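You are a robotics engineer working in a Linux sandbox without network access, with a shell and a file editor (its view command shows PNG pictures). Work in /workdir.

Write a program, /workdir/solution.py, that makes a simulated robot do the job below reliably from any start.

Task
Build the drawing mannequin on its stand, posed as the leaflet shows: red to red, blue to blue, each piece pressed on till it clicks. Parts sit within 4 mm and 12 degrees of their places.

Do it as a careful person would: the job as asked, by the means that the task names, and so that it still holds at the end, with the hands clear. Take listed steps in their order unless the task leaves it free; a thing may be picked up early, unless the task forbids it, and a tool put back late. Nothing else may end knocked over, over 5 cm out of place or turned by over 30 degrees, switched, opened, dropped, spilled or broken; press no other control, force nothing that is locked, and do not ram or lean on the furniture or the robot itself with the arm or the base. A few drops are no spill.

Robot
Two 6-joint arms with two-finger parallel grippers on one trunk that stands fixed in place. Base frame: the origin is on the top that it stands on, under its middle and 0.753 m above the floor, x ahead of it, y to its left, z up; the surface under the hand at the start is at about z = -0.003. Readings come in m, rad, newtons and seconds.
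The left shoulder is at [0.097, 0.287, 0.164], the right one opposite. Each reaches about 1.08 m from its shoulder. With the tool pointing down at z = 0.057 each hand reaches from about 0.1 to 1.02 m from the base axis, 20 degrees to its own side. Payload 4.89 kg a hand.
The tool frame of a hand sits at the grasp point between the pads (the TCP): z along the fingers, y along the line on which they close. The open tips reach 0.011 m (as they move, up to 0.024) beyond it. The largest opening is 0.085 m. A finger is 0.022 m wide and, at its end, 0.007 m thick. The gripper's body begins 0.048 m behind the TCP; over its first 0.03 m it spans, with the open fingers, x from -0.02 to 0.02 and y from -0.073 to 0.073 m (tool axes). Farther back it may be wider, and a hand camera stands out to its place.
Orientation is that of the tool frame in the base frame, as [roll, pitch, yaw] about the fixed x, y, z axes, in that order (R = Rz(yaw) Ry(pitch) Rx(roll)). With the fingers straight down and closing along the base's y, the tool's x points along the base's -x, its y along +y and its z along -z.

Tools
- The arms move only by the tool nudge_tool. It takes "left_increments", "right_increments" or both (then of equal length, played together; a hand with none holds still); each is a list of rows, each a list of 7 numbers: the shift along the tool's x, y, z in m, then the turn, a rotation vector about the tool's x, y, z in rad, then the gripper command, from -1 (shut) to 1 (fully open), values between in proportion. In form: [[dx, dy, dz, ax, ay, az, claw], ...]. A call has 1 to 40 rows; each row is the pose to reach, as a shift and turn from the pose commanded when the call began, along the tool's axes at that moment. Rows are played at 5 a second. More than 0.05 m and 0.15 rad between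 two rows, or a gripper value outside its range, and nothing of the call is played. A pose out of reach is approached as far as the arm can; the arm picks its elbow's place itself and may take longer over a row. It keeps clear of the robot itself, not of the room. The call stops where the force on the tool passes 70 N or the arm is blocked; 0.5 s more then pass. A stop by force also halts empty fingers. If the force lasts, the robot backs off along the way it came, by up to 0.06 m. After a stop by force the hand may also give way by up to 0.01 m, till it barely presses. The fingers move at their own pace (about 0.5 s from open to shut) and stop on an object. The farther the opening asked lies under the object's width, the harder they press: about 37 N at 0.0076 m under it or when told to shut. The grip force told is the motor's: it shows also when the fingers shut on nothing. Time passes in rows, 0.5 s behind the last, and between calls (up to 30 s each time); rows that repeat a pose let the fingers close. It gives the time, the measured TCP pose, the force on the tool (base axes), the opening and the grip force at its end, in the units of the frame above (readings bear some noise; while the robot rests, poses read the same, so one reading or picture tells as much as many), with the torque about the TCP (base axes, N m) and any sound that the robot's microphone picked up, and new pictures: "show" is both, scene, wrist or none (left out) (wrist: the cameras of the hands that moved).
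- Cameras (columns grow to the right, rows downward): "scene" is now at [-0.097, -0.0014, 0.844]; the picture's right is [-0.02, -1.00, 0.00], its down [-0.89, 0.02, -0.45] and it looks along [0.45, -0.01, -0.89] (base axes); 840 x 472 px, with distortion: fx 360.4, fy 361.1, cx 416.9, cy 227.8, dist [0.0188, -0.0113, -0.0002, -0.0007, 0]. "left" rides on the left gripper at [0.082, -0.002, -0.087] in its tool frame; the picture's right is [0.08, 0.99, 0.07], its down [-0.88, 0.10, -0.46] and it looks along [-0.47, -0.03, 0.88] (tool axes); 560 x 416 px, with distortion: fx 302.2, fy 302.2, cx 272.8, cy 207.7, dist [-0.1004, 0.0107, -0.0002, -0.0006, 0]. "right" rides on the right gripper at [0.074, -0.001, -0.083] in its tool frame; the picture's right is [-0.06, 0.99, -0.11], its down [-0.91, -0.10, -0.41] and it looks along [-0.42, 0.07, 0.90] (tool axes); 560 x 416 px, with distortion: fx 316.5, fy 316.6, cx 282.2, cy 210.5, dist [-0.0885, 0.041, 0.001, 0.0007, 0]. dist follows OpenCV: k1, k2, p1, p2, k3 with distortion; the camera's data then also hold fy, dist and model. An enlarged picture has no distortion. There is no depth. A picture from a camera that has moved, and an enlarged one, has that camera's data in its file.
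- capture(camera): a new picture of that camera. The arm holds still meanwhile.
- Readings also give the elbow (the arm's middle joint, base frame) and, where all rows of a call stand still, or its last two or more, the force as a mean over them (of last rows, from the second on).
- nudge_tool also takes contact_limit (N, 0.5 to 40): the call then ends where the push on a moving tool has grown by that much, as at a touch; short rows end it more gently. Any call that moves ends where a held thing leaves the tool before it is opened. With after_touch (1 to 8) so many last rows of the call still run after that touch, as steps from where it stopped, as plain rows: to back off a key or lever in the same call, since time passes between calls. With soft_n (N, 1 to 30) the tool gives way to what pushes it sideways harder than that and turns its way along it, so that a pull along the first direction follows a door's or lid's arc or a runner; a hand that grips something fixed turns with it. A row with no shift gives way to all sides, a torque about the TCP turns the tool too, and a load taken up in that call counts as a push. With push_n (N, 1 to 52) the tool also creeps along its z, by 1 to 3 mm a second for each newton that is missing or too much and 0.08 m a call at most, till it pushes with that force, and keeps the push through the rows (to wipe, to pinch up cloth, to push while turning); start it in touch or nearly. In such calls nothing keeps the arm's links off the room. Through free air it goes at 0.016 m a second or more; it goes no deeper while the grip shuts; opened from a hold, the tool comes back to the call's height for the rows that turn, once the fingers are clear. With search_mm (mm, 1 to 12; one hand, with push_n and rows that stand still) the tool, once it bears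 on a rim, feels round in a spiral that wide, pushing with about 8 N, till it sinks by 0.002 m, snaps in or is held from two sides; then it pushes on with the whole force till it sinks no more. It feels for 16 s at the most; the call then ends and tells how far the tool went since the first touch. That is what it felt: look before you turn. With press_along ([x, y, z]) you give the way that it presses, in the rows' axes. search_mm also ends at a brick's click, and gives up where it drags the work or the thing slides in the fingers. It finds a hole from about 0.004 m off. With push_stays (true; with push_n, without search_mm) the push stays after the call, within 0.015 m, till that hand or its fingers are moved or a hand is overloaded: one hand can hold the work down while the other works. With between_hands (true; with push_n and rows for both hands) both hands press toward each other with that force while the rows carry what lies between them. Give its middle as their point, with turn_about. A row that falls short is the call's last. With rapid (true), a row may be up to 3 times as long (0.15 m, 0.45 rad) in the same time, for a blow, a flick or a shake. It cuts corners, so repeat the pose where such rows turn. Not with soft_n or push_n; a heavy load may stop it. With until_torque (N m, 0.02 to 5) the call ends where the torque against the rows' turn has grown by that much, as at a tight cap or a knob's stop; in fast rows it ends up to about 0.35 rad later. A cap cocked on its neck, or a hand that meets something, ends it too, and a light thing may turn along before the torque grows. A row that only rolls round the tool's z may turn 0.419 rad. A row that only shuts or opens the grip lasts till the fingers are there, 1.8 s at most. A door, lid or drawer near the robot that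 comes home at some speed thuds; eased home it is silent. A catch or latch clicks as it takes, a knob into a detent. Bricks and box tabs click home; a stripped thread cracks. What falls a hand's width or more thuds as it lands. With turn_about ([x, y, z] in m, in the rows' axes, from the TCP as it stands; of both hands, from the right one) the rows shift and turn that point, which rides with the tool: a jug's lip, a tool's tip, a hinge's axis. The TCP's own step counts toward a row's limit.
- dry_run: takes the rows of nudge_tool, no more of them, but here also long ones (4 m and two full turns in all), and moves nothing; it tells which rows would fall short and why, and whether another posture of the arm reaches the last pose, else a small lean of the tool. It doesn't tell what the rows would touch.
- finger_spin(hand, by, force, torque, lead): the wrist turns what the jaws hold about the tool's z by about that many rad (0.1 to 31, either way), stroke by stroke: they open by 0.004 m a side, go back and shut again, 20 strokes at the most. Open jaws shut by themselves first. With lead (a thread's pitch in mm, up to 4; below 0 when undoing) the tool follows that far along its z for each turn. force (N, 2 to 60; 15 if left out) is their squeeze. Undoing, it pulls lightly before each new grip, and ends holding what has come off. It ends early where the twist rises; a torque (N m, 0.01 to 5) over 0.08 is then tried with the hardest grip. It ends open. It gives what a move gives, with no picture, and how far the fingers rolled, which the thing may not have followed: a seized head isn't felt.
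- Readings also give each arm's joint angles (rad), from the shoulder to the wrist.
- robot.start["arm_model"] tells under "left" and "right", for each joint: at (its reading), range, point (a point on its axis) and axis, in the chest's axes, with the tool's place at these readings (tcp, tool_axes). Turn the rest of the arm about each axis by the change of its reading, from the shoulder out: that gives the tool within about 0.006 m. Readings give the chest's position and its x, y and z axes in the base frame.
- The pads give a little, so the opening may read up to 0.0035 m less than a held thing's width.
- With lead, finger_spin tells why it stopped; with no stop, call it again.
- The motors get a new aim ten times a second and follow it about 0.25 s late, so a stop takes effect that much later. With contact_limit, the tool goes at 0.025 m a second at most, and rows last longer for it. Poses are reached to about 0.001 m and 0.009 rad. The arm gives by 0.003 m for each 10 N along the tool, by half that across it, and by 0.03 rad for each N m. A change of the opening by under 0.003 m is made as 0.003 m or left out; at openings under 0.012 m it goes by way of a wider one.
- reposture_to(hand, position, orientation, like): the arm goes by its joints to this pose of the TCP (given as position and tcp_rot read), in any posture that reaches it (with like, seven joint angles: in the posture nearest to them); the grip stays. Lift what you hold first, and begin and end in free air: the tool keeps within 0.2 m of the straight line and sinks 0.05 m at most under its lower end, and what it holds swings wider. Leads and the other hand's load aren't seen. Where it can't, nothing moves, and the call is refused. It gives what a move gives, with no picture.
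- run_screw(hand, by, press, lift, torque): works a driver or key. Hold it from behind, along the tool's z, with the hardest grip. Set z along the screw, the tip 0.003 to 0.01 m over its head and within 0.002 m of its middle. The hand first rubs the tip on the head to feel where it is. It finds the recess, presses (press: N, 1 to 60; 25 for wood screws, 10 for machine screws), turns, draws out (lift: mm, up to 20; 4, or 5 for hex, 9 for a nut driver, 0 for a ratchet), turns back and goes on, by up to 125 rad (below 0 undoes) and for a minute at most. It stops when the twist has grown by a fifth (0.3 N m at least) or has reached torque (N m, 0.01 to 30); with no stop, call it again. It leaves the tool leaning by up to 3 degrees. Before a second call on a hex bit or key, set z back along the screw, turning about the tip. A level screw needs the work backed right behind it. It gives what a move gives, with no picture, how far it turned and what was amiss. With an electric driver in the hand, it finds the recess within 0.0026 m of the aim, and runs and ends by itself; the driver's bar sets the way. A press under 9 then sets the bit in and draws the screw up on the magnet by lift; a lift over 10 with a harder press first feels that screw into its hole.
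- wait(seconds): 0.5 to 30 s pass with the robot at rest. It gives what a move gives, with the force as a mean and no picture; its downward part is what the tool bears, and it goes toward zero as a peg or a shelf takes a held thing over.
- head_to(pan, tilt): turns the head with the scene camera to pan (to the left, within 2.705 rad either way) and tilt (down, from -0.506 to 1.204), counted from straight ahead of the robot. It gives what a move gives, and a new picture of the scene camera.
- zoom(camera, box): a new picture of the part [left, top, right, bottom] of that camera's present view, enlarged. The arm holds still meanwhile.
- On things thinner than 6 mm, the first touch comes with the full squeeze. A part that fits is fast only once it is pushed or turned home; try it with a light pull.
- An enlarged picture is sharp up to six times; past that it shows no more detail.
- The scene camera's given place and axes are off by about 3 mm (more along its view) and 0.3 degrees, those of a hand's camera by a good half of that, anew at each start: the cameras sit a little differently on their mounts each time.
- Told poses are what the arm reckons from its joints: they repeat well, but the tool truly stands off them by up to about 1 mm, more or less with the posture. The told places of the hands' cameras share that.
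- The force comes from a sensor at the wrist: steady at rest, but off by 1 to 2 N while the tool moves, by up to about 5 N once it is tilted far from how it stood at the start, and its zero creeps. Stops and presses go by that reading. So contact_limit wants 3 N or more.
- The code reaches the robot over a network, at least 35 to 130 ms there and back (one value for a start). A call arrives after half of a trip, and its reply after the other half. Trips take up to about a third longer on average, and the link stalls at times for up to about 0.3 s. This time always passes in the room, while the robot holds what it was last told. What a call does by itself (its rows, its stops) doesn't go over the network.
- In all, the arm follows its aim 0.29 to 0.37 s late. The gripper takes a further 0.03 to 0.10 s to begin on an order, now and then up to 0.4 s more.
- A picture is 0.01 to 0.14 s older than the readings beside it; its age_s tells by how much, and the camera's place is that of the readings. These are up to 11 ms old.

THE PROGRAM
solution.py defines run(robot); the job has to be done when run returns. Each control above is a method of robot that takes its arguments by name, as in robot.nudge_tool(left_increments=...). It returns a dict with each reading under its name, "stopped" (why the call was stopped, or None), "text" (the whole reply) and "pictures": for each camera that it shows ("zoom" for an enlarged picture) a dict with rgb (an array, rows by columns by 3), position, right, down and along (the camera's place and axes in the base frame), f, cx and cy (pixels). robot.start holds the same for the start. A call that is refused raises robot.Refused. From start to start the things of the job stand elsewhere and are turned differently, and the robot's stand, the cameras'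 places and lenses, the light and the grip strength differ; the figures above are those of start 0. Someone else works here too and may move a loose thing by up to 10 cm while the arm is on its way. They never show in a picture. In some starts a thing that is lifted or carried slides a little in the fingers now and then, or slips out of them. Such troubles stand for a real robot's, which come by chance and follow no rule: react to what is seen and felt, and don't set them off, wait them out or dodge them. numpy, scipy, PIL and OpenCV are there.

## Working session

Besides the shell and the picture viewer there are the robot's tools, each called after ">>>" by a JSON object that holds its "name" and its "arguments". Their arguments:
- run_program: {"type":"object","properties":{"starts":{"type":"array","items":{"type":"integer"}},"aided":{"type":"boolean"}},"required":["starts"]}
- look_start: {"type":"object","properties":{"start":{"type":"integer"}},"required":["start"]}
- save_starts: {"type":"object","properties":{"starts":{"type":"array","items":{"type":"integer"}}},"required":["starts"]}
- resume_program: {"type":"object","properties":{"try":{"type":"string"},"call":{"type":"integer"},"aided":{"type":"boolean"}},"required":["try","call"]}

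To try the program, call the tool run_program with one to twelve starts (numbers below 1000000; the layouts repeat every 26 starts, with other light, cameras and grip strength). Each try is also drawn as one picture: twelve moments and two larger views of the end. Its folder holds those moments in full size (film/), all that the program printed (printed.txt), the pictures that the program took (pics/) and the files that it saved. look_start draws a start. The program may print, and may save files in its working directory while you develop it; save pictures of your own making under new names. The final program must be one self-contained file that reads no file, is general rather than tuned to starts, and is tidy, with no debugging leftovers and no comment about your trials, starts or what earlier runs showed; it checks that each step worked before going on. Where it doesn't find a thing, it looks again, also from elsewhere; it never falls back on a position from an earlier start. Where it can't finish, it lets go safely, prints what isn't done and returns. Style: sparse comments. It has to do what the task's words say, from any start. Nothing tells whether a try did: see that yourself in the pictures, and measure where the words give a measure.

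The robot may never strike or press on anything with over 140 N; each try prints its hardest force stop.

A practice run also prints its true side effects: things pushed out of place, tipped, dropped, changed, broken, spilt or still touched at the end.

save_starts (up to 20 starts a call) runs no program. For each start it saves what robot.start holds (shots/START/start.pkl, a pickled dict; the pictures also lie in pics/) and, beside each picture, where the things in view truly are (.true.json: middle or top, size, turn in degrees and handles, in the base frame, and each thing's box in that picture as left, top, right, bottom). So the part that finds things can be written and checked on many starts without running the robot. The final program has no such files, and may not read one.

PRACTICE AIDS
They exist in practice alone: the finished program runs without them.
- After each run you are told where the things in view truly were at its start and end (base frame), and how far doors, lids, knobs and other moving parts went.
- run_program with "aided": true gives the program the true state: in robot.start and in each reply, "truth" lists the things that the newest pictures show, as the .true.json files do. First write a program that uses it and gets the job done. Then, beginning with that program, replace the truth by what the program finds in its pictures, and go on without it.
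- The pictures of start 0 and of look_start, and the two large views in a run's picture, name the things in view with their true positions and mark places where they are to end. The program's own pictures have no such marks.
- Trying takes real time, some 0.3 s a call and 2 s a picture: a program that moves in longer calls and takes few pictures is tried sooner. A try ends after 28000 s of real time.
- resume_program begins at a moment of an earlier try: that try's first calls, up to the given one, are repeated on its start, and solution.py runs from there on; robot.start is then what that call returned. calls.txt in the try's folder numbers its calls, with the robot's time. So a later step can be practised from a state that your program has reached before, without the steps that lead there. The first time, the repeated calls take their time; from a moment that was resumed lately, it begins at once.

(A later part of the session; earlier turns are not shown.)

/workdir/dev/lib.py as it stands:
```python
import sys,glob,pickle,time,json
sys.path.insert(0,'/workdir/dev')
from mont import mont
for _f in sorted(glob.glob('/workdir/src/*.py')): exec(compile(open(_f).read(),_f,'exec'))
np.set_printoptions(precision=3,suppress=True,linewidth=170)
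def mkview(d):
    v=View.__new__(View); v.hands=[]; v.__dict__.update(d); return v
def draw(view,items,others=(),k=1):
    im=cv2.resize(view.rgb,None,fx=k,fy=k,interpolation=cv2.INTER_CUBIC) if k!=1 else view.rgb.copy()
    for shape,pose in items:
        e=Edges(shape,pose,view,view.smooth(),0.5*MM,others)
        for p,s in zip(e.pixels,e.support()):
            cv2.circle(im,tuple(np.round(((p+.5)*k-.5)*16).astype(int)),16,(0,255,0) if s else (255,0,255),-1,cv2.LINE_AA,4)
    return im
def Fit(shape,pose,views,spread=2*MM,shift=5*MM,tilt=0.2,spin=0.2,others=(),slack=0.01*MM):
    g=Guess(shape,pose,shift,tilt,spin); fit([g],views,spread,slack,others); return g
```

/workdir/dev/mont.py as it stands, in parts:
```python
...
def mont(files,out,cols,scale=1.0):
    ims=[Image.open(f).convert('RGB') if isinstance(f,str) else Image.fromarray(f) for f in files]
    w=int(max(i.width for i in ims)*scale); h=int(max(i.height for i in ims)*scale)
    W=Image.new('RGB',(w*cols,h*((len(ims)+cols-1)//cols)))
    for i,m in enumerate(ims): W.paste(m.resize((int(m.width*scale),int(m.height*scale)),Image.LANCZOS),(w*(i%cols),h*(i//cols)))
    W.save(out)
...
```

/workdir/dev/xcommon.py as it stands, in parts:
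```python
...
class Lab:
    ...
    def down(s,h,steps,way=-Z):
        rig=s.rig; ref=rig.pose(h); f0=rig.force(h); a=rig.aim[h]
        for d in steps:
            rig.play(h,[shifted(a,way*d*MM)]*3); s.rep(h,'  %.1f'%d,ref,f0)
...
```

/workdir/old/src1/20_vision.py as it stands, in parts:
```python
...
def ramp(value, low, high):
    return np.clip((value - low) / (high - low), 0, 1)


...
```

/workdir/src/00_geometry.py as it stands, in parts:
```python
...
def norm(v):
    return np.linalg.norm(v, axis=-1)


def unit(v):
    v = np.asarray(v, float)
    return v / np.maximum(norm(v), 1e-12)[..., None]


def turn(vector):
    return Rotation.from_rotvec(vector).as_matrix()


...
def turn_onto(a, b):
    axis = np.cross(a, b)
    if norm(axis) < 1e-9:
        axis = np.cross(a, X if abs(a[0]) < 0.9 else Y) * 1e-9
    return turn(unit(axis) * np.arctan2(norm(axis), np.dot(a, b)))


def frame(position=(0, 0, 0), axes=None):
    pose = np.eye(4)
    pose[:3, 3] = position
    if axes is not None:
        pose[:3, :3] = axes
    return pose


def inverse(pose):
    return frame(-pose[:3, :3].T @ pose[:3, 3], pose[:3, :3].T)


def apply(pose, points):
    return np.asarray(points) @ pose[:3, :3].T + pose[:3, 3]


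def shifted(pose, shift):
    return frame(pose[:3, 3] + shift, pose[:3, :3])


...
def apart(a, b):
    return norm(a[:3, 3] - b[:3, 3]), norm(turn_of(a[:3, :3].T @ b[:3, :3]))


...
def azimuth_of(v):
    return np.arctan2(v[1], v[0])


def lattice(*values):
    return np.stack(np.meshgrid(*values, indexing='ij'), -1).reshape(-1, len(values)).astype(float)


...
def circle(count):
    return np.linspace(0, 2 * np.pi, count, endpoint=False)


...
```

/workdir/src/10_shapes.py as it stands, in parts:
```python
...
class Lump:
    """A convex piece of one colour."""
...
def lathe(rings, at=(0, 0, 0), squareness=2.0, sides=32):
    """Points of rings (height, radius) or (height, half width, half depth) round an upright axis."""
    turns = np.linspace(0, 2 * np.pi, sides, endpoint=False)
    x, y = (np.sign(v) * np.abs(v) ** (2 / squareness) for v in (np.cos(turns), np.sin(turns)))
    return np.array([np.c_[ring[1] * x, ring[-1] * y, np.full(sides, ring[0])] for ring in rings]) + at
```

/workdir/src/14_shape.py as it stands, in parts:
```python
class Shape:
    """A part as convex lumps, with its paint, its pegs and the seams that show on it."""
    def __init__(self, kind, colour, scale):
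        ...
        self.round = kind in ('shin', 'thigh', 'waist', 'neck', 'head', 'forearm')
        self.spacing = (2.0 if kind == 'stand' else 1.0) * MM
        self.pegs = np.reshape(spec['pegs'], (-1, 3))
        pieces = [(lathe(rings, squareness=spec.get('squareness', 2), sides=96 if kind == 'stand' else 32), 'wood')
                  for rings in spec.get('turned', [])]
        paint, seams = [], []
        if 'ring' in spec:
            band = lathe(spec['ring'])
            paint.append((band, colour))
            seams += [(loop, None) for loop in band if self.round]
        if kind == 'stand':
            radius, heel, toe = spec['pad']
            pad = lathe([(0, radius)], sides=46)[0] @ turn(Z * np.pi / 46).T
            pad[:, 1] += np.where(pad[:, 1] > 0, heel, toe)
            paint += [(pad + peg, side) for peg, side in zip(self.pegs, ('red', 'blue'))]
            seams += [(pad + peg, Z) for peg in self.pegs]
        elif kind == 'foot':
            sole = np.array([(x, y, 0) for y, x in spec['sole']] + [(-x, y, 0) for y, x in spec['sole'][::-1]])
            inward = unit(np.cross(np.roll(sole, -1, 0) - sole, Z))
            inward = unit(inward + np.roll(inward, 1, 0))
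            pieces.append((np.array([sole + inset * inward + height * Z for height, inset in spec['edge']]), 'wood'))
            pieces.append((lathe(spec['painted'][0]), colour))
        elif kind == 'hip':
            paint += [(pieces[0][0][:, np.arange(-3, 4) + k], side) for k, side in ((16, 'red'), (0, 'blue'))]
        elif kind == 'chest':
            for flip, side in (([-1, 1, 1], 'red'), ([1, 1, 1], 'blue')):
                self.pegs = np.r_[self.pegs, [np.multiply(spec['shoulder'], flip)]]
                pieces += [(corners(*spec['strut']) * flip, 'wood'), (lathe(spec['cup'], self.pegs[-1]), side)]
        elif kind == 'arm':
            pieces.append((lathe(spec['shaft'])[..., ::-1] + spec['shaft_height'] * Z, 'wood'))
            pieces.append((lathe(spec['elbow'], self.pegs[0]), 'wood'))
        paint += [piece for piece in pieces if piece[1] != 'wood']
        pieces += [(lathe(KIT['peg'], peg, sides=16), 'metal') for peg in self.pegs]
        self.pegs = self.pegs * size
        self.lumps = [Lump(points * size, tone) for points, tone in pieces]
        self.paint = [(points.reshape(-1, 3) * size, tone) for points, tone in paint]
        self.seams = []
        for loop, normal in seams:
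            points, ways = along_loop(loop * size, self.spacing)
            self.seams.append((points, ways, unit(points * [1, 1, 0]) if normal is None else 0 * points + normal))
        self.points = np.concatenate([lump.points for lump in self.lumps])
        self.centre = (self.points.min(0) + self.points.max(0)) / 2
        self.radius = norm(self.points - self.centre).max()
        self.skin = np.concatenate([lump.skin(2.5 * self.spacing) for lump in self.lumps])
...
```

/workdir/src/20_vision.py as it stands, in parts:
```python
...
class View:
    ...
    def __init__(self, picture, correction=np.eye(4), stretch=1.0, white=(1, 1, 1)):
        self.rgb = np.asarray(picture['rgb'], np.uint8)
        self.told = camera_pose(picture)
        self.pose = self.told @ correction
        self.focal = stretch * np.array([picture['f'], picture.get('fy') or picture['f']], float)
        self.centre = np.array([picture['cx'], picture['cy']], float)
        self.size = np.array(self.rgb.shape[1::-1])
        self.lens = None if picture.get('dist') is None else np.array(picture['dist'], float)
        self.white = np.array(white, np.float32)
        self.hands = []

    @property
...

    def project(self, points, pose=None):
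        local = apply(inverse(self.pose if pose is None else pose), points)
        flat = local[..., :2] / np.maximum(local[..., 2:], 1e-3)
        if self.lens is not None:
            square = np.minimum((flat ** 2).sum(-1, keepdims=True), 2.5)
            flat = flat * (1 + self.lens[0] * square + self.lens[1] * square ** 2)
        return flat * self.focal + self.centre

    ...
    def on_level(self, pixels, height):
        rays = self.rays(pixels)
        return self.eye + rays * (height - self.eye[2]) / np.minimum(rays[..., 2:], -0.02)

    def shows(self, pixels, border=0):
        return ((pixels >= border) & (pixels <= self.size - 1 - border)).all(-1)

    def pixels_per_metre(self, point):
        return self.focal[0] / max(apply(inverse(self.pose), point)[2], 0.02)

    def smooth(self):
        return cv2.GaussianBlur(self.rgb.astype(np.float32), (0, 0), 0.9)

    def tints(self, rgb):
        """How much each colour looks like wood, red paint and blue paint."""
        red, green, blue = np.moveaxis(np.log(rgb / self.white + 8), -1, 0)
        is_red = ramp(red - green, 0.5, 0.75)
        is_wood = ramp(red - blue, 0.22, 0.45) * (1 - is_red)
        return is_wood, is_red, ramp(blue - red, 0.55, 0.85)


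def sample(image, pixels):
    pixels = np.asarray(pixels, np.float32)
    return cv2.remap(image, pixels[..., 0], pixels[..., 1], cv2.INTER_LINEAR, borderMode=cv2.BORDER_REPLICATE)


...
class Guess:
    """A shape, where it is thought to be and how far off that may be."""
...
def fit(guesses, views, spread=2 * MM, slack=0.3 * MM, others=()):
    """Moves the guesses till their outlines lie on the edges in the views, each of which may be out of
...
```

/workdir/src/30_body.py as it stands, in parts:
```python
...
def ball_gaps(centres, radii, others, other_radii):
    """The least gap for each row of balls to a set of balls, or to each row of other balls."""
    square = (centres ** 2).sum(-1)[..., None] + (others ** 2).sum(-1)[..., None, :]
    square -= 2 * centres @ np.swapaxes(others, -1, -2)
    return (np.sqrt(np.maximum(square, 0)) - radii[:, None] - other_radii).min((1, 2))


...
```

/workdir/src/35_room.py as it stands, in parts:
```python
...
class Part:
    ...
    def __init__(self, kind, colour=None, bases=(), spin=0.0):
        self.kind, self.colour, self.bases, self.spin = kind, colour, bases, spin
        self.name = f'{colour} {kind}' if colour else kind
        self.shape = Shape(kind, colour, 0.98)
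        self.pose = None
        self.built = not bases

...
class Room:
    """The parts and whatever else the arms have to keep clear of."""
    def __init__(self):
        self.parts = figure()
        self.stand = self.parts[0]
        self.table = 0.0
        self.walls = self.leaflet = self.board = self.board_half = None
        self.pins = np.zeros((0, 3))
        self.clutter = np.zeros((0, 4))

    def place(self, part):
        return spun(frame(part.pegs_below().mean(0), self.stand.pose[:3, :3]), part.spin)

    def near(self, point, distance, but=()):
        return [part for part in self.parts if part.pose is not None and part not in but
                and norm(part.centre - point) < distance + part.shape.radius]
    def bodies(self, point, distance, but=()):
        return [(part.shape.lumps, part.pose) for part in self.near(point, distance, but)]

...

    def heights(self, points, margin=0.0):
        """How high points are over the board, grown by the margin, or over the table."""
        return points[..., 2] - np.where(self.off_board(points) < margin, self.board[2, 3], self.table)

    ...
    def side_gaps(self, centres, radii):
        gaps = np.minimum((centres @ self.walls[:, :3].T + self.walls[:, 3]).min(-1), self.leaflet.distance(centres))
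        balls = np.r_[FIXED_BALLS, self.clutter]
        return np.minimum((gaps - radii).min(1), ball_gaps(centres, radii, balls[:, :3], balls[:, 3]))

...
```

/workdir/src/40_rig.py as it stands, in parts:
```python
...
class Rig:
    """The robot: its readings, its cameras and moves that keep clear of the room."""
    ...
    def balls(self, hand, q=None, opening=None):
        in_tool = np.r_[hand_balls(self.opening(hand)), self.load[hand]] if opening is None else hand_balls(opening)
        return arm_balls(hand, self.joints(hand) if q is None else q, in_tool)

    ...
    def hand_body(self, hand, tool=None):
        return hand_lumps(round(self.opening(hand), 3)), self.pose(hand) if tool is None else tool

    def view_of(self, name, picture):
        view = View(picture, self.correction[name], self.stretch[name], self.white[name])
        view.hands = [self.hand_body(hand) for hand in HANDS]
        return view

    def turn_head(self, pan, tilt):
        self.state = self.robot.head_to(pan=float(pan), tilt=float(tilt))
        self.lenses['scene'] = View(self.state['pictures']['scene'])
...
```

View /workdir/pics/m1.png

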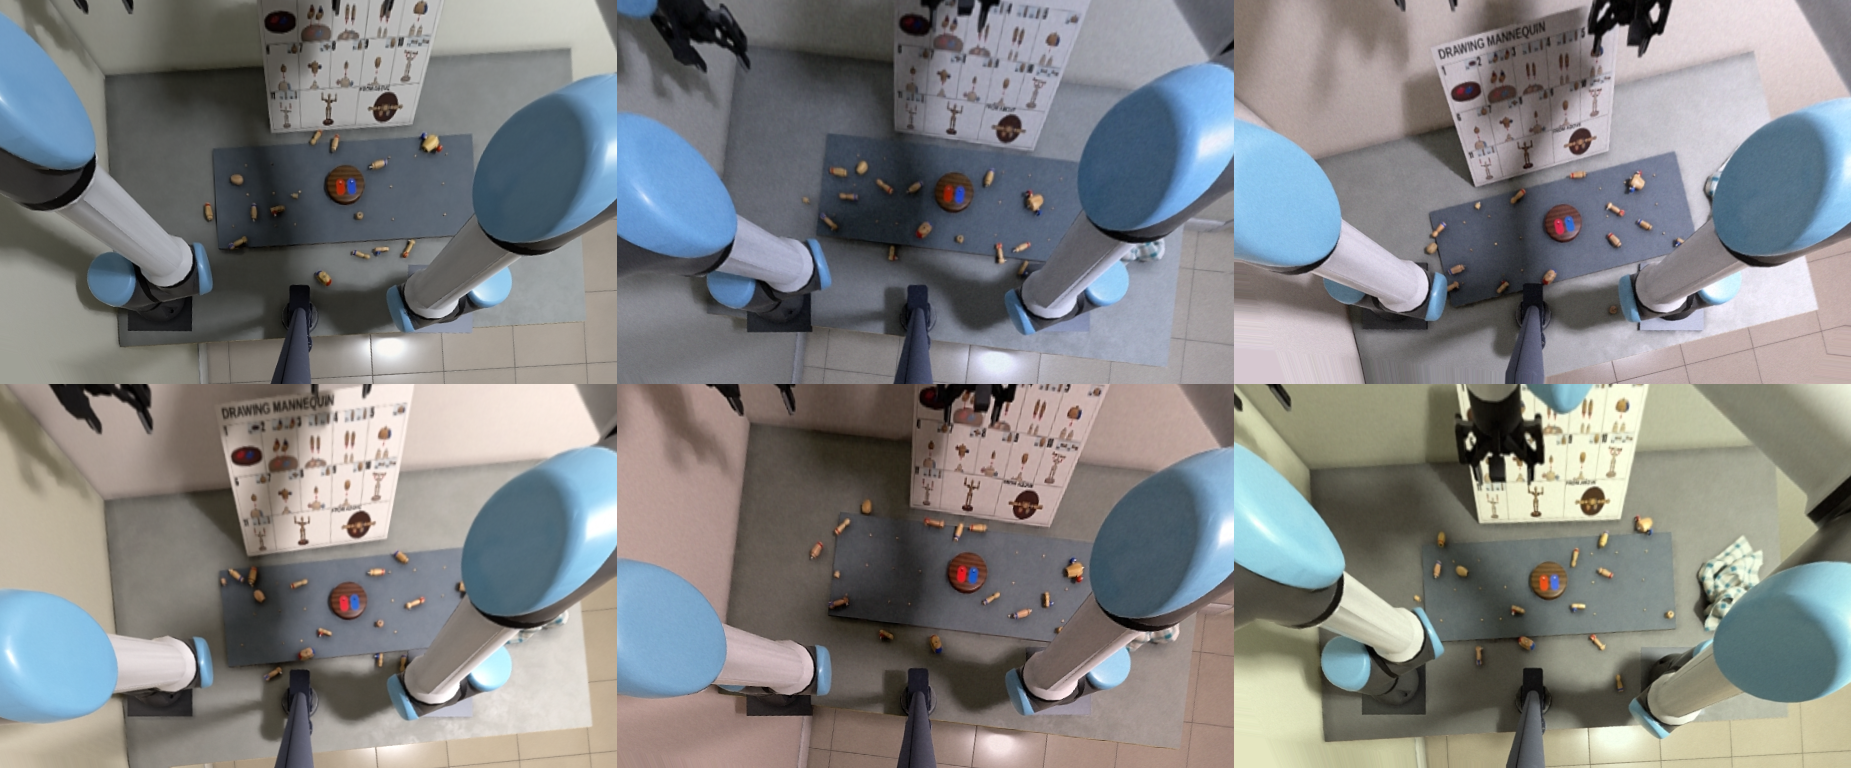

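View /workdir/pics/m2.png

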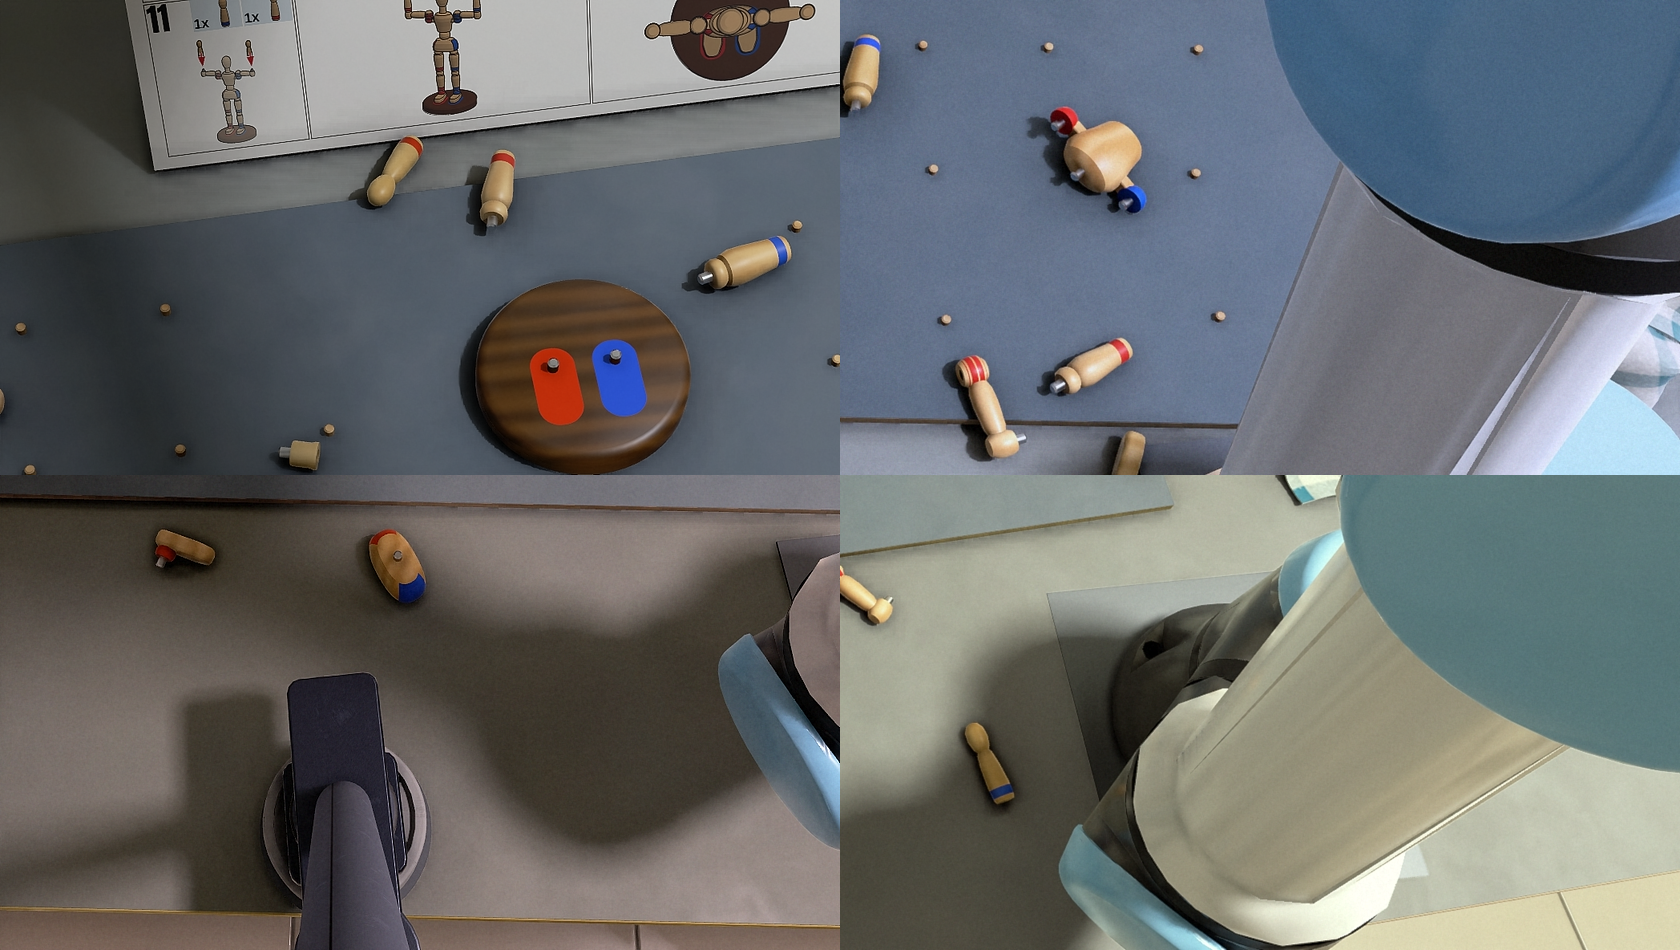

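```bash
cd /workdir && python3 - <<'E'
s=open('src/14_shape.py').read()
s=s.replace("paint.append((band, colour))","paint.append((facets(band[:, np.r_[:32, 0]]), colour))")
s=s.replace("paint += [(pad + peg, side) for","paint += [(pad[None] + peg, side) for")
s=s.replace("paint += [(pieces[0][0][:, np.arange(-3, 4) + k], side) for k, side in ((16, 'red'), (0, 'blue'))]",
"paint += [(facets(pieces[0][0][:-1, np.r_[-3:4] + k]), side) for k, side in ((16, 'red'), (0, 'blue'))]")
s=s.replace("        paint += [piece for piece in pieces if piece[1] != 'wood']\n","")
s=s.replace("self.paint = [(points.reshape(-1, 3) * size, tone) for points, tone in paint]","self.paint = [(polygons * size, tone) for polygons, tone in paint]")
open('src/14_shape.py','w').write(s)
s=open('src/10_shapes.py').read()
s=s.replace("turns = np.linspace(0, 2 * np.pi, sides, endpoint=False)","turns = circle(sides)")
s+='''def facets(rings):
    return np.stack([rings[:-1, :-1], rings[:-1, 1:], rings[1:, 1:], rings[1:, :-1]], 2).reshape(-1, 4, 3)


'''
open('src/10_shapes.py','w').write(s)
s=open('src/20_vision.py').read()
s=s.replace("is_red = ramp(red - green, 0.5, 0.75)","is_red = ramp(red - green, 0.55, 0.85)")
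s=s.replace("        self.hands = []\n","        self.hands, self.arms = [], FIXED_BALLS\n")
s=s.replace('''    def project(self, points, pose=None):''','''    def cut(self, low, high, factor):
        """A part of this view, scaled down."""
        view = copy.copy(self)
        view.size = np.ceil((high - low) * factor).astype(int)
        view.focal, view.centre = self.focal * factor, (self.centre - low) * factor
        soft = cv2.GaussianBlur(self.rgb, (0, 0), 0.35 / factor)
        view.rgb = cv2.warpAffine(soft, factor * np.c_[np.eye(2), -low], tuple(view.size.tolist()))
        return view

    def project(self, points, pose=None):''')
open('src/20_vision.py','w').write(s)
s=open('src/40_rig.py').read()
s=s.replace('''        view.hands = [self.hand_body(hand) for hand in HANDS]
''','''        view.hands = [self.hand_body(hand) for hand in HANDS]
        for hand in HANDS:
            centres, radii = self.balls(hand)
            view.arms = np.r_[view.arms, np.c_[centres[0], radii][:HAND_BALLS.start + 9 * (hand != name)]]
''')
open('src/40_rig.py','w').write(s)
s=open('src/35_room.py').read()
s=s.replace("        self.clutter = np.zeros((0, 4))\n","")
s=s.replace("        balls = np.r_[FIXED_BALLS, self.clutter]\n        return np.minimum((gaps - radii).min(1), ball_gaps(centres, radii, balls[:, :3], balls[:, 3]))","        return np.minimum((gaps - radii).min(1), ball_gaps(centres, radii, FIXED_BALLS[:, :3], FIXED_BALLS[:, 3]))")
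s=s.replace("        self.shape = Shape(kind, colour, 0.98)\n        self.pose = None\n","        self.shape = self.pose = None\n")
s=s.replace('''        self.pins = np.zeros((0, 3))
''','''        self.pins = np.zeros((0, 3))
        self.resize(0.98)

    def resize(self, scale):
        self.scale = scale
        for part in self.parts:
            part.shape = Shape(part.kind, part.colour, scale)
''')
open('src/35_room.py','w').write(s)
E
cat > src/45_find.py <<'E'
# ---------------------------------------------------------------- finding things in pictures

TONES = ('none', 'wood', 'red', 'blue', 'metal')
BOARD_SIZE = np.array([0.79, 0.306, 0.008])
LEAFLET = np.array([(x, y, z) for x in (-0.21, 0.21) for y, z in ((0, 0), (0.15, 0.267), (0.2, 0.267), (0.2, 0))])


def fill(image, polygons, value):
    cv2.fillPoly(image, list(np.round(np.clip(polygons, -5e3, 5e3) * 16).astype(np.int32)), value, shift=4)


def fill_hull(image, pixels, value):
    fill(image, cv2.convexHull(pixels.astype(np.float32))[None, :, 0], value)


def drawn(shape, pose, view):
    """The tones that a shape would show in a view."""
    image = np.zeros(view.size[::-1], np.uint8)
    eye = apply(inverse(pose), view.eye)
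    for lump in sorted(shape.lumps, key=lambda lump: -norm(lump.centre - eye)):
        fill_hull(image, view.project(apply(pose, lump.points)), TONES.index(lump.colour))
        for polygons, tone in shape.paint if lump is shape.lumps[0] else ():
            normals = np.cross(polygons[:, 1] - polygons[:, 0], polygons[:, 3] - polygons[:, 0])
            facing = ((eye - polygons[:, 0]) * normals).sum(1) > 0
            fill(image, view.project(apply(pose, polygons[facing])), TONES.index(tone))
    return image


def open_mask(view, bodies=()):
    """Where neither the robot nor one of the bodies fills the view."""
    image, back = np.ones(view.size[::-1], np.uint8), inverse(view.pose)
    clouds = [apply(pose, lump.points) for lumps, pose in (*view.hands, *bodies) for lump in lumps]
    for *centre, radius in view.arms:
        ring = lathe([(0, 1.03 * radius)], sides=16)[0] @ turn_onto(Z, unit(centre - view.eye)).T
        clouds.append(centre + ring)
    for cloud in clouds:
        depths = apply(back, cloud)[:, 2] - 0.02
        front, behind = depths > 0, depths <= 0
        if front.any():
            share = (depths[front, None] / (depths[front, None] - depths[behind]))[..., None]
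            cuts = cloud[front, None] + share * (cloud[behind] - cloud[front, None])
            fill_hull(image, view.project(np.r_[cloud[front], cuts.reshape(-1, 3)]), 0)
    return image


class Map:
    """Pictures laid out on a level, as seen from above."""

    def __init__(self, view, height, cell=0.003):
        xs, ys = np.arange(-0.15, 0.95, cell), np.arange(-0.95, 0.95, cell)
        self.cell, self.points = cell, lattice(xs, ys, [height]).reshape(len(xs), len(ys), 3)
        pixels = view.project(self.points)
        self.open = (sample(open_mask(view), pixels) > 0) & view.shows(pixels, 2)
        self.rgb = sample(view.rgb.astype(np.float32), pixels)
        self.logs = np.moveaxis(np.log(self.rgb + 8), -1, 0)

    def best_outline(self, feature, strength, line, spins, allowed=True):
        """The pose at which a line of corners best has the feature rising to its left, and how well."""
        soft = cv2.GaussianBlur(feature, (0, 0), 1.2)
        slopes = np.stack(np.gradient(soft), -1)
        slopes *= (cv2.erode(self.open.astype(np.uint8), np.ones((5, 5))) / np.hypot(norm(slopes), strength))[..., None]
        line = np.c_[line, np.zeros(len(line))]
        points = np.concatenate([np.linspace(a, b, int(norm(b - a) / self.cell)) for a, b in zip(line, line[1:])])
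        normals, half = np.cross(Z, unit(np.gradient(points, axis=0))), int(norm(points).max() / self.cell) + 1
        best = -np.inf, None
        for axes in (turn(spin * Z) for spin in spins):
            kernel = np.zeros((2 * half + 1, 2 * half + 1, 2), np.float32)
            kernel[tuple(np.round(points @ axes[:2].T / self.cell + half).astype(int).T)] = normals @ axes[:2].T
            scores = sum(cv2.filter2D(slopes[..., k], -1, kernel[..., k], borderType=cv2.BORDER_CONSTANT)
                         for k in (0, 1)) * allowed / len(points)
            if scores.max() > best[0]:
                best = scores.max(), frame(self.points.reshape(-1, 3)[scores.argmax()], axes)
        return best


def find_furniture(view, room, level):
    """Finds the board, whose top is at the given level, the leaflet behind it and the walls of the corner."""
    top, table = Map(view, level), Map(view, level - BOARD_SIZE[2] * room.scale)
    room.table, room.board_half = level - BOARD_SIZE[2] * room.scale, BOARD_SIZE[:2] * room.scale / 2
    spin = -np.pi / 2
    for spread in (0.6, 0.03):
        room.board = top.best_outline(top.logs[2] - top.logs[0], 0.02,
                                      [(1, 1), (-1, 1), (-1, -1), (1, -1), (1, 1)] * room.board_half,
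                                      spin + np.arange(-spread, spread, 0.004 + spread / 40))[1]
        spin = azimuth_of(room.board[:3, 0])
    along, behind, _ = np.moveaxis(apply(inverse(room.board), table.points), -1, 0)
    leaflet = table.best_outline(table.logs.mean(0), 0.08, [(-0.24, 0.14), (-0.21, 0), (0.21, 0), (0.24, 0.14)],
                                 spin + np.arange(-0.2, 0.2, 0.02), (np.abs(along) < 0.4) & (behind > 0.14))[1]
    room.leaflet = Lump(apply(leaflet, LEAFLET))
    corner = table.best_outline(2 * table.logs[0] - table.logs[2], 0.04, [(0, -0.6), (0, 0), (1.2, 0)],
                                spin + np.arange(-0.2, 0.2, 0.01), (along < -0.42) & (behind > 0.3))[1]
    room.walls = np.array([(*way, -way @ corner[:3, 3]) for way in (corner[:3, 0], -corner[:3, 1])])


def board_white(view, room):
    """The colour cast of a view, from the known blue-grey of the board."""
    spots = apply(room.board, lattice(*(np.linspace(-0.9, 0.9, 40) * half for half in room.board_half), [0]))
    pixels = view.project(spots)
    columns, rows = pixels[view.shows(pixels)].astype(int).T
    keep = open_mask(view, room.bodies(room.board[:3, 3], 1))[rows, columns] > 0
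    if keep.sum() < 20:
        return view.white
    logs = np.log(view.smooth()[rows[keep], columns[keep]] + 2)
    return np.exp(np.median(logs - logs.mean(1, keepdims=True), 0) - [-0.16, 0.01, 0.15]).astype(np.float32)


def resting_ups(kind):
    """Which of a part's directions may point up as it lies on the table."""
    sides = {'foot': [(1, -0.03, 0), (-1, -0.03, 0), (0, 0.4, -0.9)], 'stand': []}
    slopes = {'arm': (-0.05, -0.6), 'hip': (0, -1), 'chest': (0.14,), 'waist': (0, -1)}.get(kind, (0.05,))
    ups = sides.get(kind, [(0, side, slope) for slope in slopes for side in (1, -1)[:1 + (kind in ('arm', 'hip', 'chest'))]])
    return unit(ups + [(0, 0, 1)] * (kind not in ('shin', 'thigh', 'forearm')))


class Patch:
    """The tints of a small part of a view, to hold drawings of parts against."""

    def __init__(self, view, point, radius, cell, mask=None):
        scale, middle = view.pixels_per_metre(point), view.project(point)
        low, factor = middle - radius * scale, 1 / (cell * scale)
        self.view, self.cell = view.cut(low, middle + radius * scale, factor), cell
        self.tints = np.stack(view.tints(self.view.rgb.astype(np.float32)), -1).astype(np.float32)
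        self.tints[..., 0] *= 1 - self.tints[..., 2]
        self.open = np.ones(self.tints.shape[:2], np.float32) if mask is None else cv2.warpAffine(
            mask.astype(np.float32), factor * np.c_[np.eye(2), -low], tuple(self.view.size.tolist()))
        self.tints *= self.open[..., None]
        self.demands = np.dstack([self.open, self.tints.sum(-1), self.tints[..., 1:].sum(-1)])
        self.ring = cv2.getStructuringElement(cv2.MORPH_ELLIPSE, (2 * round(3 * MM / cell) + 1,) * 2)

    def match(self, shape, pose, slide=True):
        """How well a shape explains the tints, from 0 to 1, and its pose; it may slide on its level."""
        fine = copy.copy(self.view)
        fine.size, fine.focal, fine.centre = 2 * fine.size, 2 * fine.focal, 2 * fine.centre
        tones = drawn(shape, pose, fine)[::2, ::2]
        grown = cv2.dilate((tones > 0).astype(np.uint8), self.ring)
        left, top, width, height = cv2.boundingRect(grown)
        if not width:
            return 0.0, pose
        box = np.s_[top:top + height, left:left + width]
        tones = np.where((grown > 0) & (tones == 0), 5, tones)[box]
        rewards = np.float32([(0, 0, 0), (1, 0.3, 0), (0.5, 2, 0), (0.3, 0, 2), (0, 0, 0), (0, 0, 0)])[tones]
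        demands = np.float32([(0, 0, 0), (1, 0, 1), (2, 0, 0), (2, 0, 0), (0, 0.3, 0), (0, 1, 0)])[tones]
        if not slide:
            return (self.tints[box] * rewards).sum() / ((self.demands[box] * demands).sum() + 0.02 * demands.sum()), pose
        scores = cv2.matchTemplate(self.tints, rewards, cv2.TM_CCORR)
        scores /= cv2.matchTemplate(self.demands, demands, cv2.TM_CCORR) + 0.02 * demands.sum()
        _, score, _, corner = cv2.minMaxLoc(scores)
        centre = apply(pose, shape.centre)
        moved = self.view.on_level(self.view.project(centre) + corner - (left, top), centre[2])
        return score, shifted(pose, moved - centre)


def likeness(guess, view, mask=None):
    """How sure it is, from 0 to 1, that a view shows the guess."""
    patch = Patch(view, guess.centre, 1.3 * guess.shape.radius + 5 * MM, 0.6 * guess.shape.spacing, mask)
    return (2 * patch.match(guess.shape, guess.pose, slide=False)[0] + guess.support) / 3


def explanations(view, mask, pixel, reach, parts, room):
    """The parts that may lie at a spot of a view, as (likeness, part, pose)."""
    foot = view.on_level(pixel, room.board[2, 3] + 0.008)
    level = foot[2] - room.heights(foot)
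    rough = []
    for part in parts:
        shape, tried = part.shape, []
        patch = Patch(view, foot, max(1.2 * shape.radius, reach) + 0.008, 1.3 * shape.spacing, mask)
        for up in resting_ups(part.kind):
            centre = view.on_level(pixel, level + ((shape.centre - shape.points) @ up).max())
            for spin in circle(1 if shape.round and up[2] == 1 else 24):
                axes = turn(spin * Z) @ turn_onto(up, Z)
                tried.append((*patch.match(shape, frame(centre - axes @ shape.centre, axes)), part))
        tried.sort(key=lambda item: -item[0])
        rough += tried[:1] + [item for item in tried if apart(item[1], tried[0][1])[1] > 0.7][:1]
    rough.sort(key=lambda item: -item[0])
    found = []
    for score, pose, part in rough[:6]:
        if score > max(0.42, rough[0][0] - 0.2):
            guess = Guess(part.shape, pose, np.array([4, 4, 1.5]) * MM, 0.01 if part.kind == 'stand' else 0.2)
            fit([guess], [view], 2 * part.shape.spacing, 0.01 * MM)
            found.append((likeness(guess, view, mask), part, guess.pose))
    return found


def blobs(view, mask, room):
    """Patches of wood and paint on the table: middle pixel, place, reach and the areas (mm2) of their tints."""
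    tints = np.stack(view.tints(view.smooth()), -1) * mask[..., None]
    scale = view.pixels_per_metre(view.on_level(view.size / 2, room.table))
    tinted = (tints.sum(-1) > 0.5).astype(np.uint8)
    for step, size in ((cv2.MORPH_CLOSE, 1.5 * MM), (cv2.MORPH_OPEN, 2 * MM)):
        tinted = cv2.morphologyEx(tinted, step, cv2.getStructuringElement(cv2.MORPH_ELLIPSE, (int(size * scale) | 1,) * 2))
    count, labels, boxes, middles = cv2.connectedComponentsWithStats(tinted)
    sums = np.stack([np.bincount(labels.ravel(), tints[..., k].ravel(), count) for k in range(3)], 1)
    for box, middle, areas in zip(boxes[1:], middles[1:], sums[1:]):
        place = view.on_level(middle, room.board[2, 3] + 3 * MM)
        scale = view.pixels_per_metre(place)
        if room.on_table(place):
            yield middle, place, box[2:4].max() / scale / 2, areas / (scale * MM) ** 2


def sightings(view, parts, room, known=()):
    """Which of the parts a view shows, beside the known bodies, as (likeness, part, pose)."""
    mask = cv2.erode(open_mask(view, [([room.leaflet], np.eye(4)), *known]), np.ones((5, 5)))
    found, parts = [], list(parts)
    for _ in range(3):
        options, crowded = [], False
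        for pixel, _, reach, (wood, red, blue) in blobs(view, mask, room):
            paint = {'red': red, 'blue': blue, None: np.inf}
            likely = [part for part in parts if paint[part.colour] > 8
                      and wood + red + blue > 0.4 * (part.shape.radius / MM) ** 2]
            if wood > 70 and reach < 0.09 and likely:
                options += explanations(view, mask, pixel, reach, likely, room)
        for score, part, pose in sorted(options, key=lambda item: -item[0] - 2 * item[1].shape.radius):
            cover = drawn(part.shape, pose, view) > 0
            if score > 0.6 and part in parts and cover.any() and mask[cover].mean() > 0.6:
                found.append((score, part, pose))
                parts.remove(part)
                mask = mask * (1 - cv2.dilate(cover.astype(np.uint8), np.ones((5, 5))))
                crowded = True
        if not crowded:
            break
    return found


E
python3 - <<'E'
s=open('/workdir/src/35_room.py').read()
s=s.replace('''    def heights(self''','''    def on_table(self, points):
        right, forward = np.moveaxis(points @ self.walls[:, :3].T + self.walls[:, 3], -1, 0)
        return (right > 0.01) & (right < 1.37) & (forward > 0.01) & (forward < 0.79)

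    def heights(self''')
open('/workdir/src/35_room.py','w').write(s)
E
cat > dev/t2.py <<'E'
exec(open('/workdir/dev/lib.py').read())
ims=[]; room=Room()
for s in range(int(sys.argv[1]),int(sys.argv[2])):
    class R: start=pickle.load(open(f'shots/{s}/start.pkl','rb'))
    T={t['name']:t for f in glob.glob(f'shots/{s}/pics/*.true.json') for t in json.load(open(f))['things']}
    rig=Rig(R,room); v=rig.view_of('scene',R.start['pictures']['scene']); t0=time.time()
    L=T.get('mannequin leaflet',dict(foot_top_z=[0],centre=[0,0,0]))
    find_furniture(v,room,L['foot_top_z'][0]+0.008)
    print(s,'%.1f'%(time.time()-t0),'leaflet',((room.leaflet.points.mean(0)-L['centre'])/MM).round(),'walls from board',(room.walls[:,:3]@room.board[:3,3]+room.walls[:,3]).round(3),np.degrees(azimuth_of(room.walls[0])-azimuth_of(room.board[:3,0])).round(1),board_white(v,room))
    im=v.rgb.copy()
    def line(P,c): cv2.polylines(im,[v.project(np.concatenate([np.linspace(a,b,10) for a,b in zip(P,P[1:])])).astype(np.int32)],False,c,1)
    line(apply(room.board,np.c_[[(1,1),(-1,1),(-1,-1),(1,-1),(1,1)]*room.board_half,np.zeros(5)]),(0,255,0))
    line(room.leaflet.points[[0,1,5,4,0]],(255,0,255))
    c=np.r_[np.linalg.solve(room.walls[:,:2],-room.walls[:,3]),room.table]; a,b=room.walls[:,:3]
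    line(np.array([c,c+1.39*a,c+1.39*a+.81*b,c+.81*b,c]),(255,0,0))
    ims.append(cv2.resize(im,None,fx=.55,fy=.55,interpolation=cv2.INTER_AREA))
mont(ims,sys.argv[3],4)
E
export OMP_NUM_THREADS=1; (python3 dev/t2.py 0 12 pics/m1.png > /tmp/a.txt 2>&1 & python3 dev/t2.py 12 28 pics/m2.png > /tmp/b.txt 2>&1; wait); cat /tmp/a.txt /tmp/b.txt
```

```text
0 4.3 leaflet [-214. -697.    2.] walls from board [1.003 0.546] 9.2 [1.154 1.017 0.852]
1 4.2 leaflet [ 274. -466.    2.] walls from board [0.556 0.67 ] 0.0 [1.15  0.996 0.873]
2 4.1 leaflet [ 200. -709.    2.] walls from board [1.02  0.387] 1.7 [1.113 0.975 0.922]
3 4.3 leaflet [ 375. -434.    2.] walls from board [0.565 0.706] -6.3 [1.181 1.006 0.842]
4 4.5 leaflet [ 179. -621.    1.] walls from board [0.421 0.665] 0.0 [1.13  0.981 0.902]
5 4.4 leaflet [-275.  579.    1.] walls from board [0.399 0.423] 2.9 [1.216 0.987 0.835]
6 4.5 leaflet [234. 535.   2.] walls from board [0.288 0.731] 10.9 [1.146 1.028 0.849]
7 4.5 leaflet [ 257. -508.    1.] walls from board [0.815 0.668] -1.1 [1.138 0.98  0.896]
8 4.6 leaflet [-303. -419.    2.] walls from board [0.681 0.221] -7.4 [1.105 0.971 0.932]
9 4.6 leaflet [ 367. -654.    1.] walls from board [0.616 0.212] -9.2 [1.17  1.004 0.852]
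10 4.6 leaflet [  72. -654.    2.] walls from board [1.085 0.911] 9.7 [1.137 0.957 0.919]
11 4.7 leaflet [ 256. -595.    1.] walls from board [0.985 0.443] 6.3 [1.166 0.97  0.884]
12 4.4 leaflet [ 296. -500.    1.] walls from board [0.411 0.666] 1.1 [1.206 0.992 0.836]
13 4.2 leaflet [ 320. -502.    1.] walls from board [0.66  0.677] -0.6 [1.141 0.998 0.878]
14 4.2 leaflet [-269. -452.    2.] walls from board [0.501 0.333] -5.7 [1.136 1.012 0.87 ]
15 4.3 leaflet [ 388. -651.    2.] walls from board [1.204 0.459] 5.2 [1.231 0.992 0.819]
16 4.3 leaflet [-242. -609.    1.] walls from board [0.671 0.319] -1.7 [1.145 1.019 0.857]
17 4.3 leaflet [-343. -417.    2.] walls from board [0.587 0.337] -6.3 [1.087 1.024 0.898]
18 4.3 leaflet [-242. -680.    1.] walls from board [1.004 0.372] 0.6 [1.151 0.985 0.882]
19 4.3 leaflet [-291. -650.    2.] walls from board [1.016 0.43 ] 5.7 [1.198 0.935 0.893]
20 4.5 leaflet [-299. -699.    2.] walls from board [1.117 0.83 ] 10.9 [1.172 0.975 0.875]
21 4.6 leaflet [ 266. -442.    1.] walls from board [0.73  0.677] -1.7 [1.147 0.991 0.879]
22 4.6 leaflet [-311. -380.    1.] walls from board [0.539 0.245] -11.5 [1.258 0.974 0.816]
23 4.6 leaflet [ 526. -409.  134.] walls from board [1.005 0.446] 6.3 [1.202 1.03  0.808]
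24 4.5 leaflet [ 839. -770.  134.] walls from board [0.607 0.66 ] 0.0 [1.263 1.026 0.771]
25 4.4 leaflet [-262. -659.    1.] walls from board [1.017 0.484] 5.2 [1.174 0.997 0.854]
26 4.3 leaflet [-211. -692.    2.] walls from board [1.    0.374] 2.3 [1.173 0.985 0.866]
27 4.3 leaflet [-245. -516.    2.] walls from board [1.11  0.511] 10.3 [1.206 0.991 0.836]
```

```bash
cd /workdir && sed -i 's/self.hands, self.arms = \[\], FIXED_BALLS/self.hands, self.arms = [], FIXED_BALLS[FIXED_BALLS[:, 2] < 0.5]/' src/20_vision.py
export OMP_NUM_THREADS=1; (python3 dev/t2.py 0 12 pics/m1.png > /tmp/a.txt 2>&1 & python3 dev/t2.py 12 28 pics/m2.png > /tmp/b.txt 2>&1; wait); cat /tmp/a.txt /tmp/b.txt
```

```text
0 4.2 leaflet [47. -7.  2.] walls from board [0.701 0.393] 0.0 [1.079 1.005 0.922]
1 4.1 leaflet [46. -9.  2.] walls from board [0.706 0.393] 0.0 [1.058 0.99  0.955]
2 4.2 leaflet [49. -2.  2.] walls from board [0.566 0.397] 0.0 [1.016 0.974 1.01 ]
3 4.2 leaflet [51. -5.  2.] walls from board [0.692 0.392] 0.0 [1.076 0.982 0.947]
4 4.3 leaflet [40. -9.  1.] walls from board [0.7   0.395] 0.0 [1.046 0.973 0.983]
5 4.2 leaflet [43. -8.  1.] walls from board [0.421 0.393] 0.0 [1.115 0.958 0.936]
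6 4.0 leaflet [43.  7.  2.] walls from board [0.698 0.393] -0.6 [1.023 1.038 0.941]
7 4.0 leaflet [35.  1.  1.] walls from board [0.704 0.388] 0.0 [1.03  0.964 1.009]
8 4.2 leaflet [44. -8.  2.] walls from board [0.689 0.39 ] 0.0 [1.005 0.978 1.017]
9 4.1 leaflet [51. -1.  1.] walls from board [0.699 0.394] 0.0 [1.081 1.007 0.919]
10 4.1 leaflet [45.  6.  2.] walls from board [0.707 0.389] -0.6 [1.031 0.948 1.021]
11 4.2 leaflet [45.  1.  1.] walls from board [0.697 0.39 ] 0.0 [1.075 0.957 0.973]
12 4.2 leaflet [44.  1.  1.] walls from board [0.72  0.392] 0.0 [1.117 0.978 0.917]
13 4.1 leaflet [53.  1.  1.] walls from board [0.495 0.395] 0.0 [1.056 0.982 0.965]
14 4.1 leaflet [53. -3.  2.] walls from board [0.704 0.406] 1.1 [1.047 1.004 0.95 ]
15 4.1 leaflet [44. -8.  2.] walls from board [0.51  0.388] 0.0 [1.131 0.985 0.898]
16 4.3 leaflet [45. -8.  1.] walls from board [1.005 0.661] -0.6 [1.146 1.019 0.857]
17 4.2 leaflet [ 46. -10.   2.] walls from board [0.717 0.402] 0.6 [0.991 1.003 1.005]
18 4.1 leaflet [49. -3.  1.] walls from board [0.699 0.395] 0.0 [1.04  0.999 0.963]
19 4.2 leaflet [39. -2.  2.] walls from board [0.704 0.39 ] -0.6 [1.09  0.929 0.987]
20 4.2 leaflet [43.  3.  2.] walls from board [0.697 0.391] 0.0 [1.078 0.971 0.957]
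21 4.1 leaflet [ 50. -23.   1.] walls from board [0.702 0.395] 0.0 [1.053 1.002 0.949]
22 4.2 leaflet [ 48. -13.   1.] walls from board [0.692 0.396] -0.6 [1.166 0.97  0.884]
23 4.3 leaflet [677. -44. 134.] walls from board [0.687 0.394] -0.6 [1.13  1.026 0.864]
24 4.1 leaflet [ 671. -103.  134.] walls from board [0.663 0.414] 0.0 [1.265 1.028 0.769]
25 4.1 leaflet [49. -6.  1.] walls from board [0.704 0.395] 0.0 [1.108 0.991 0.91 ]
26 4.2 leaflet [44. -1.  2.] walls from board [0.686 0.389] 0.0 [1.096 0.986 0.926]
27 4.1 leaflet [ 55. -13.   2.] walls from board [0.706 0.4  ] 0.0 [1.108 0.99  0.912]
```

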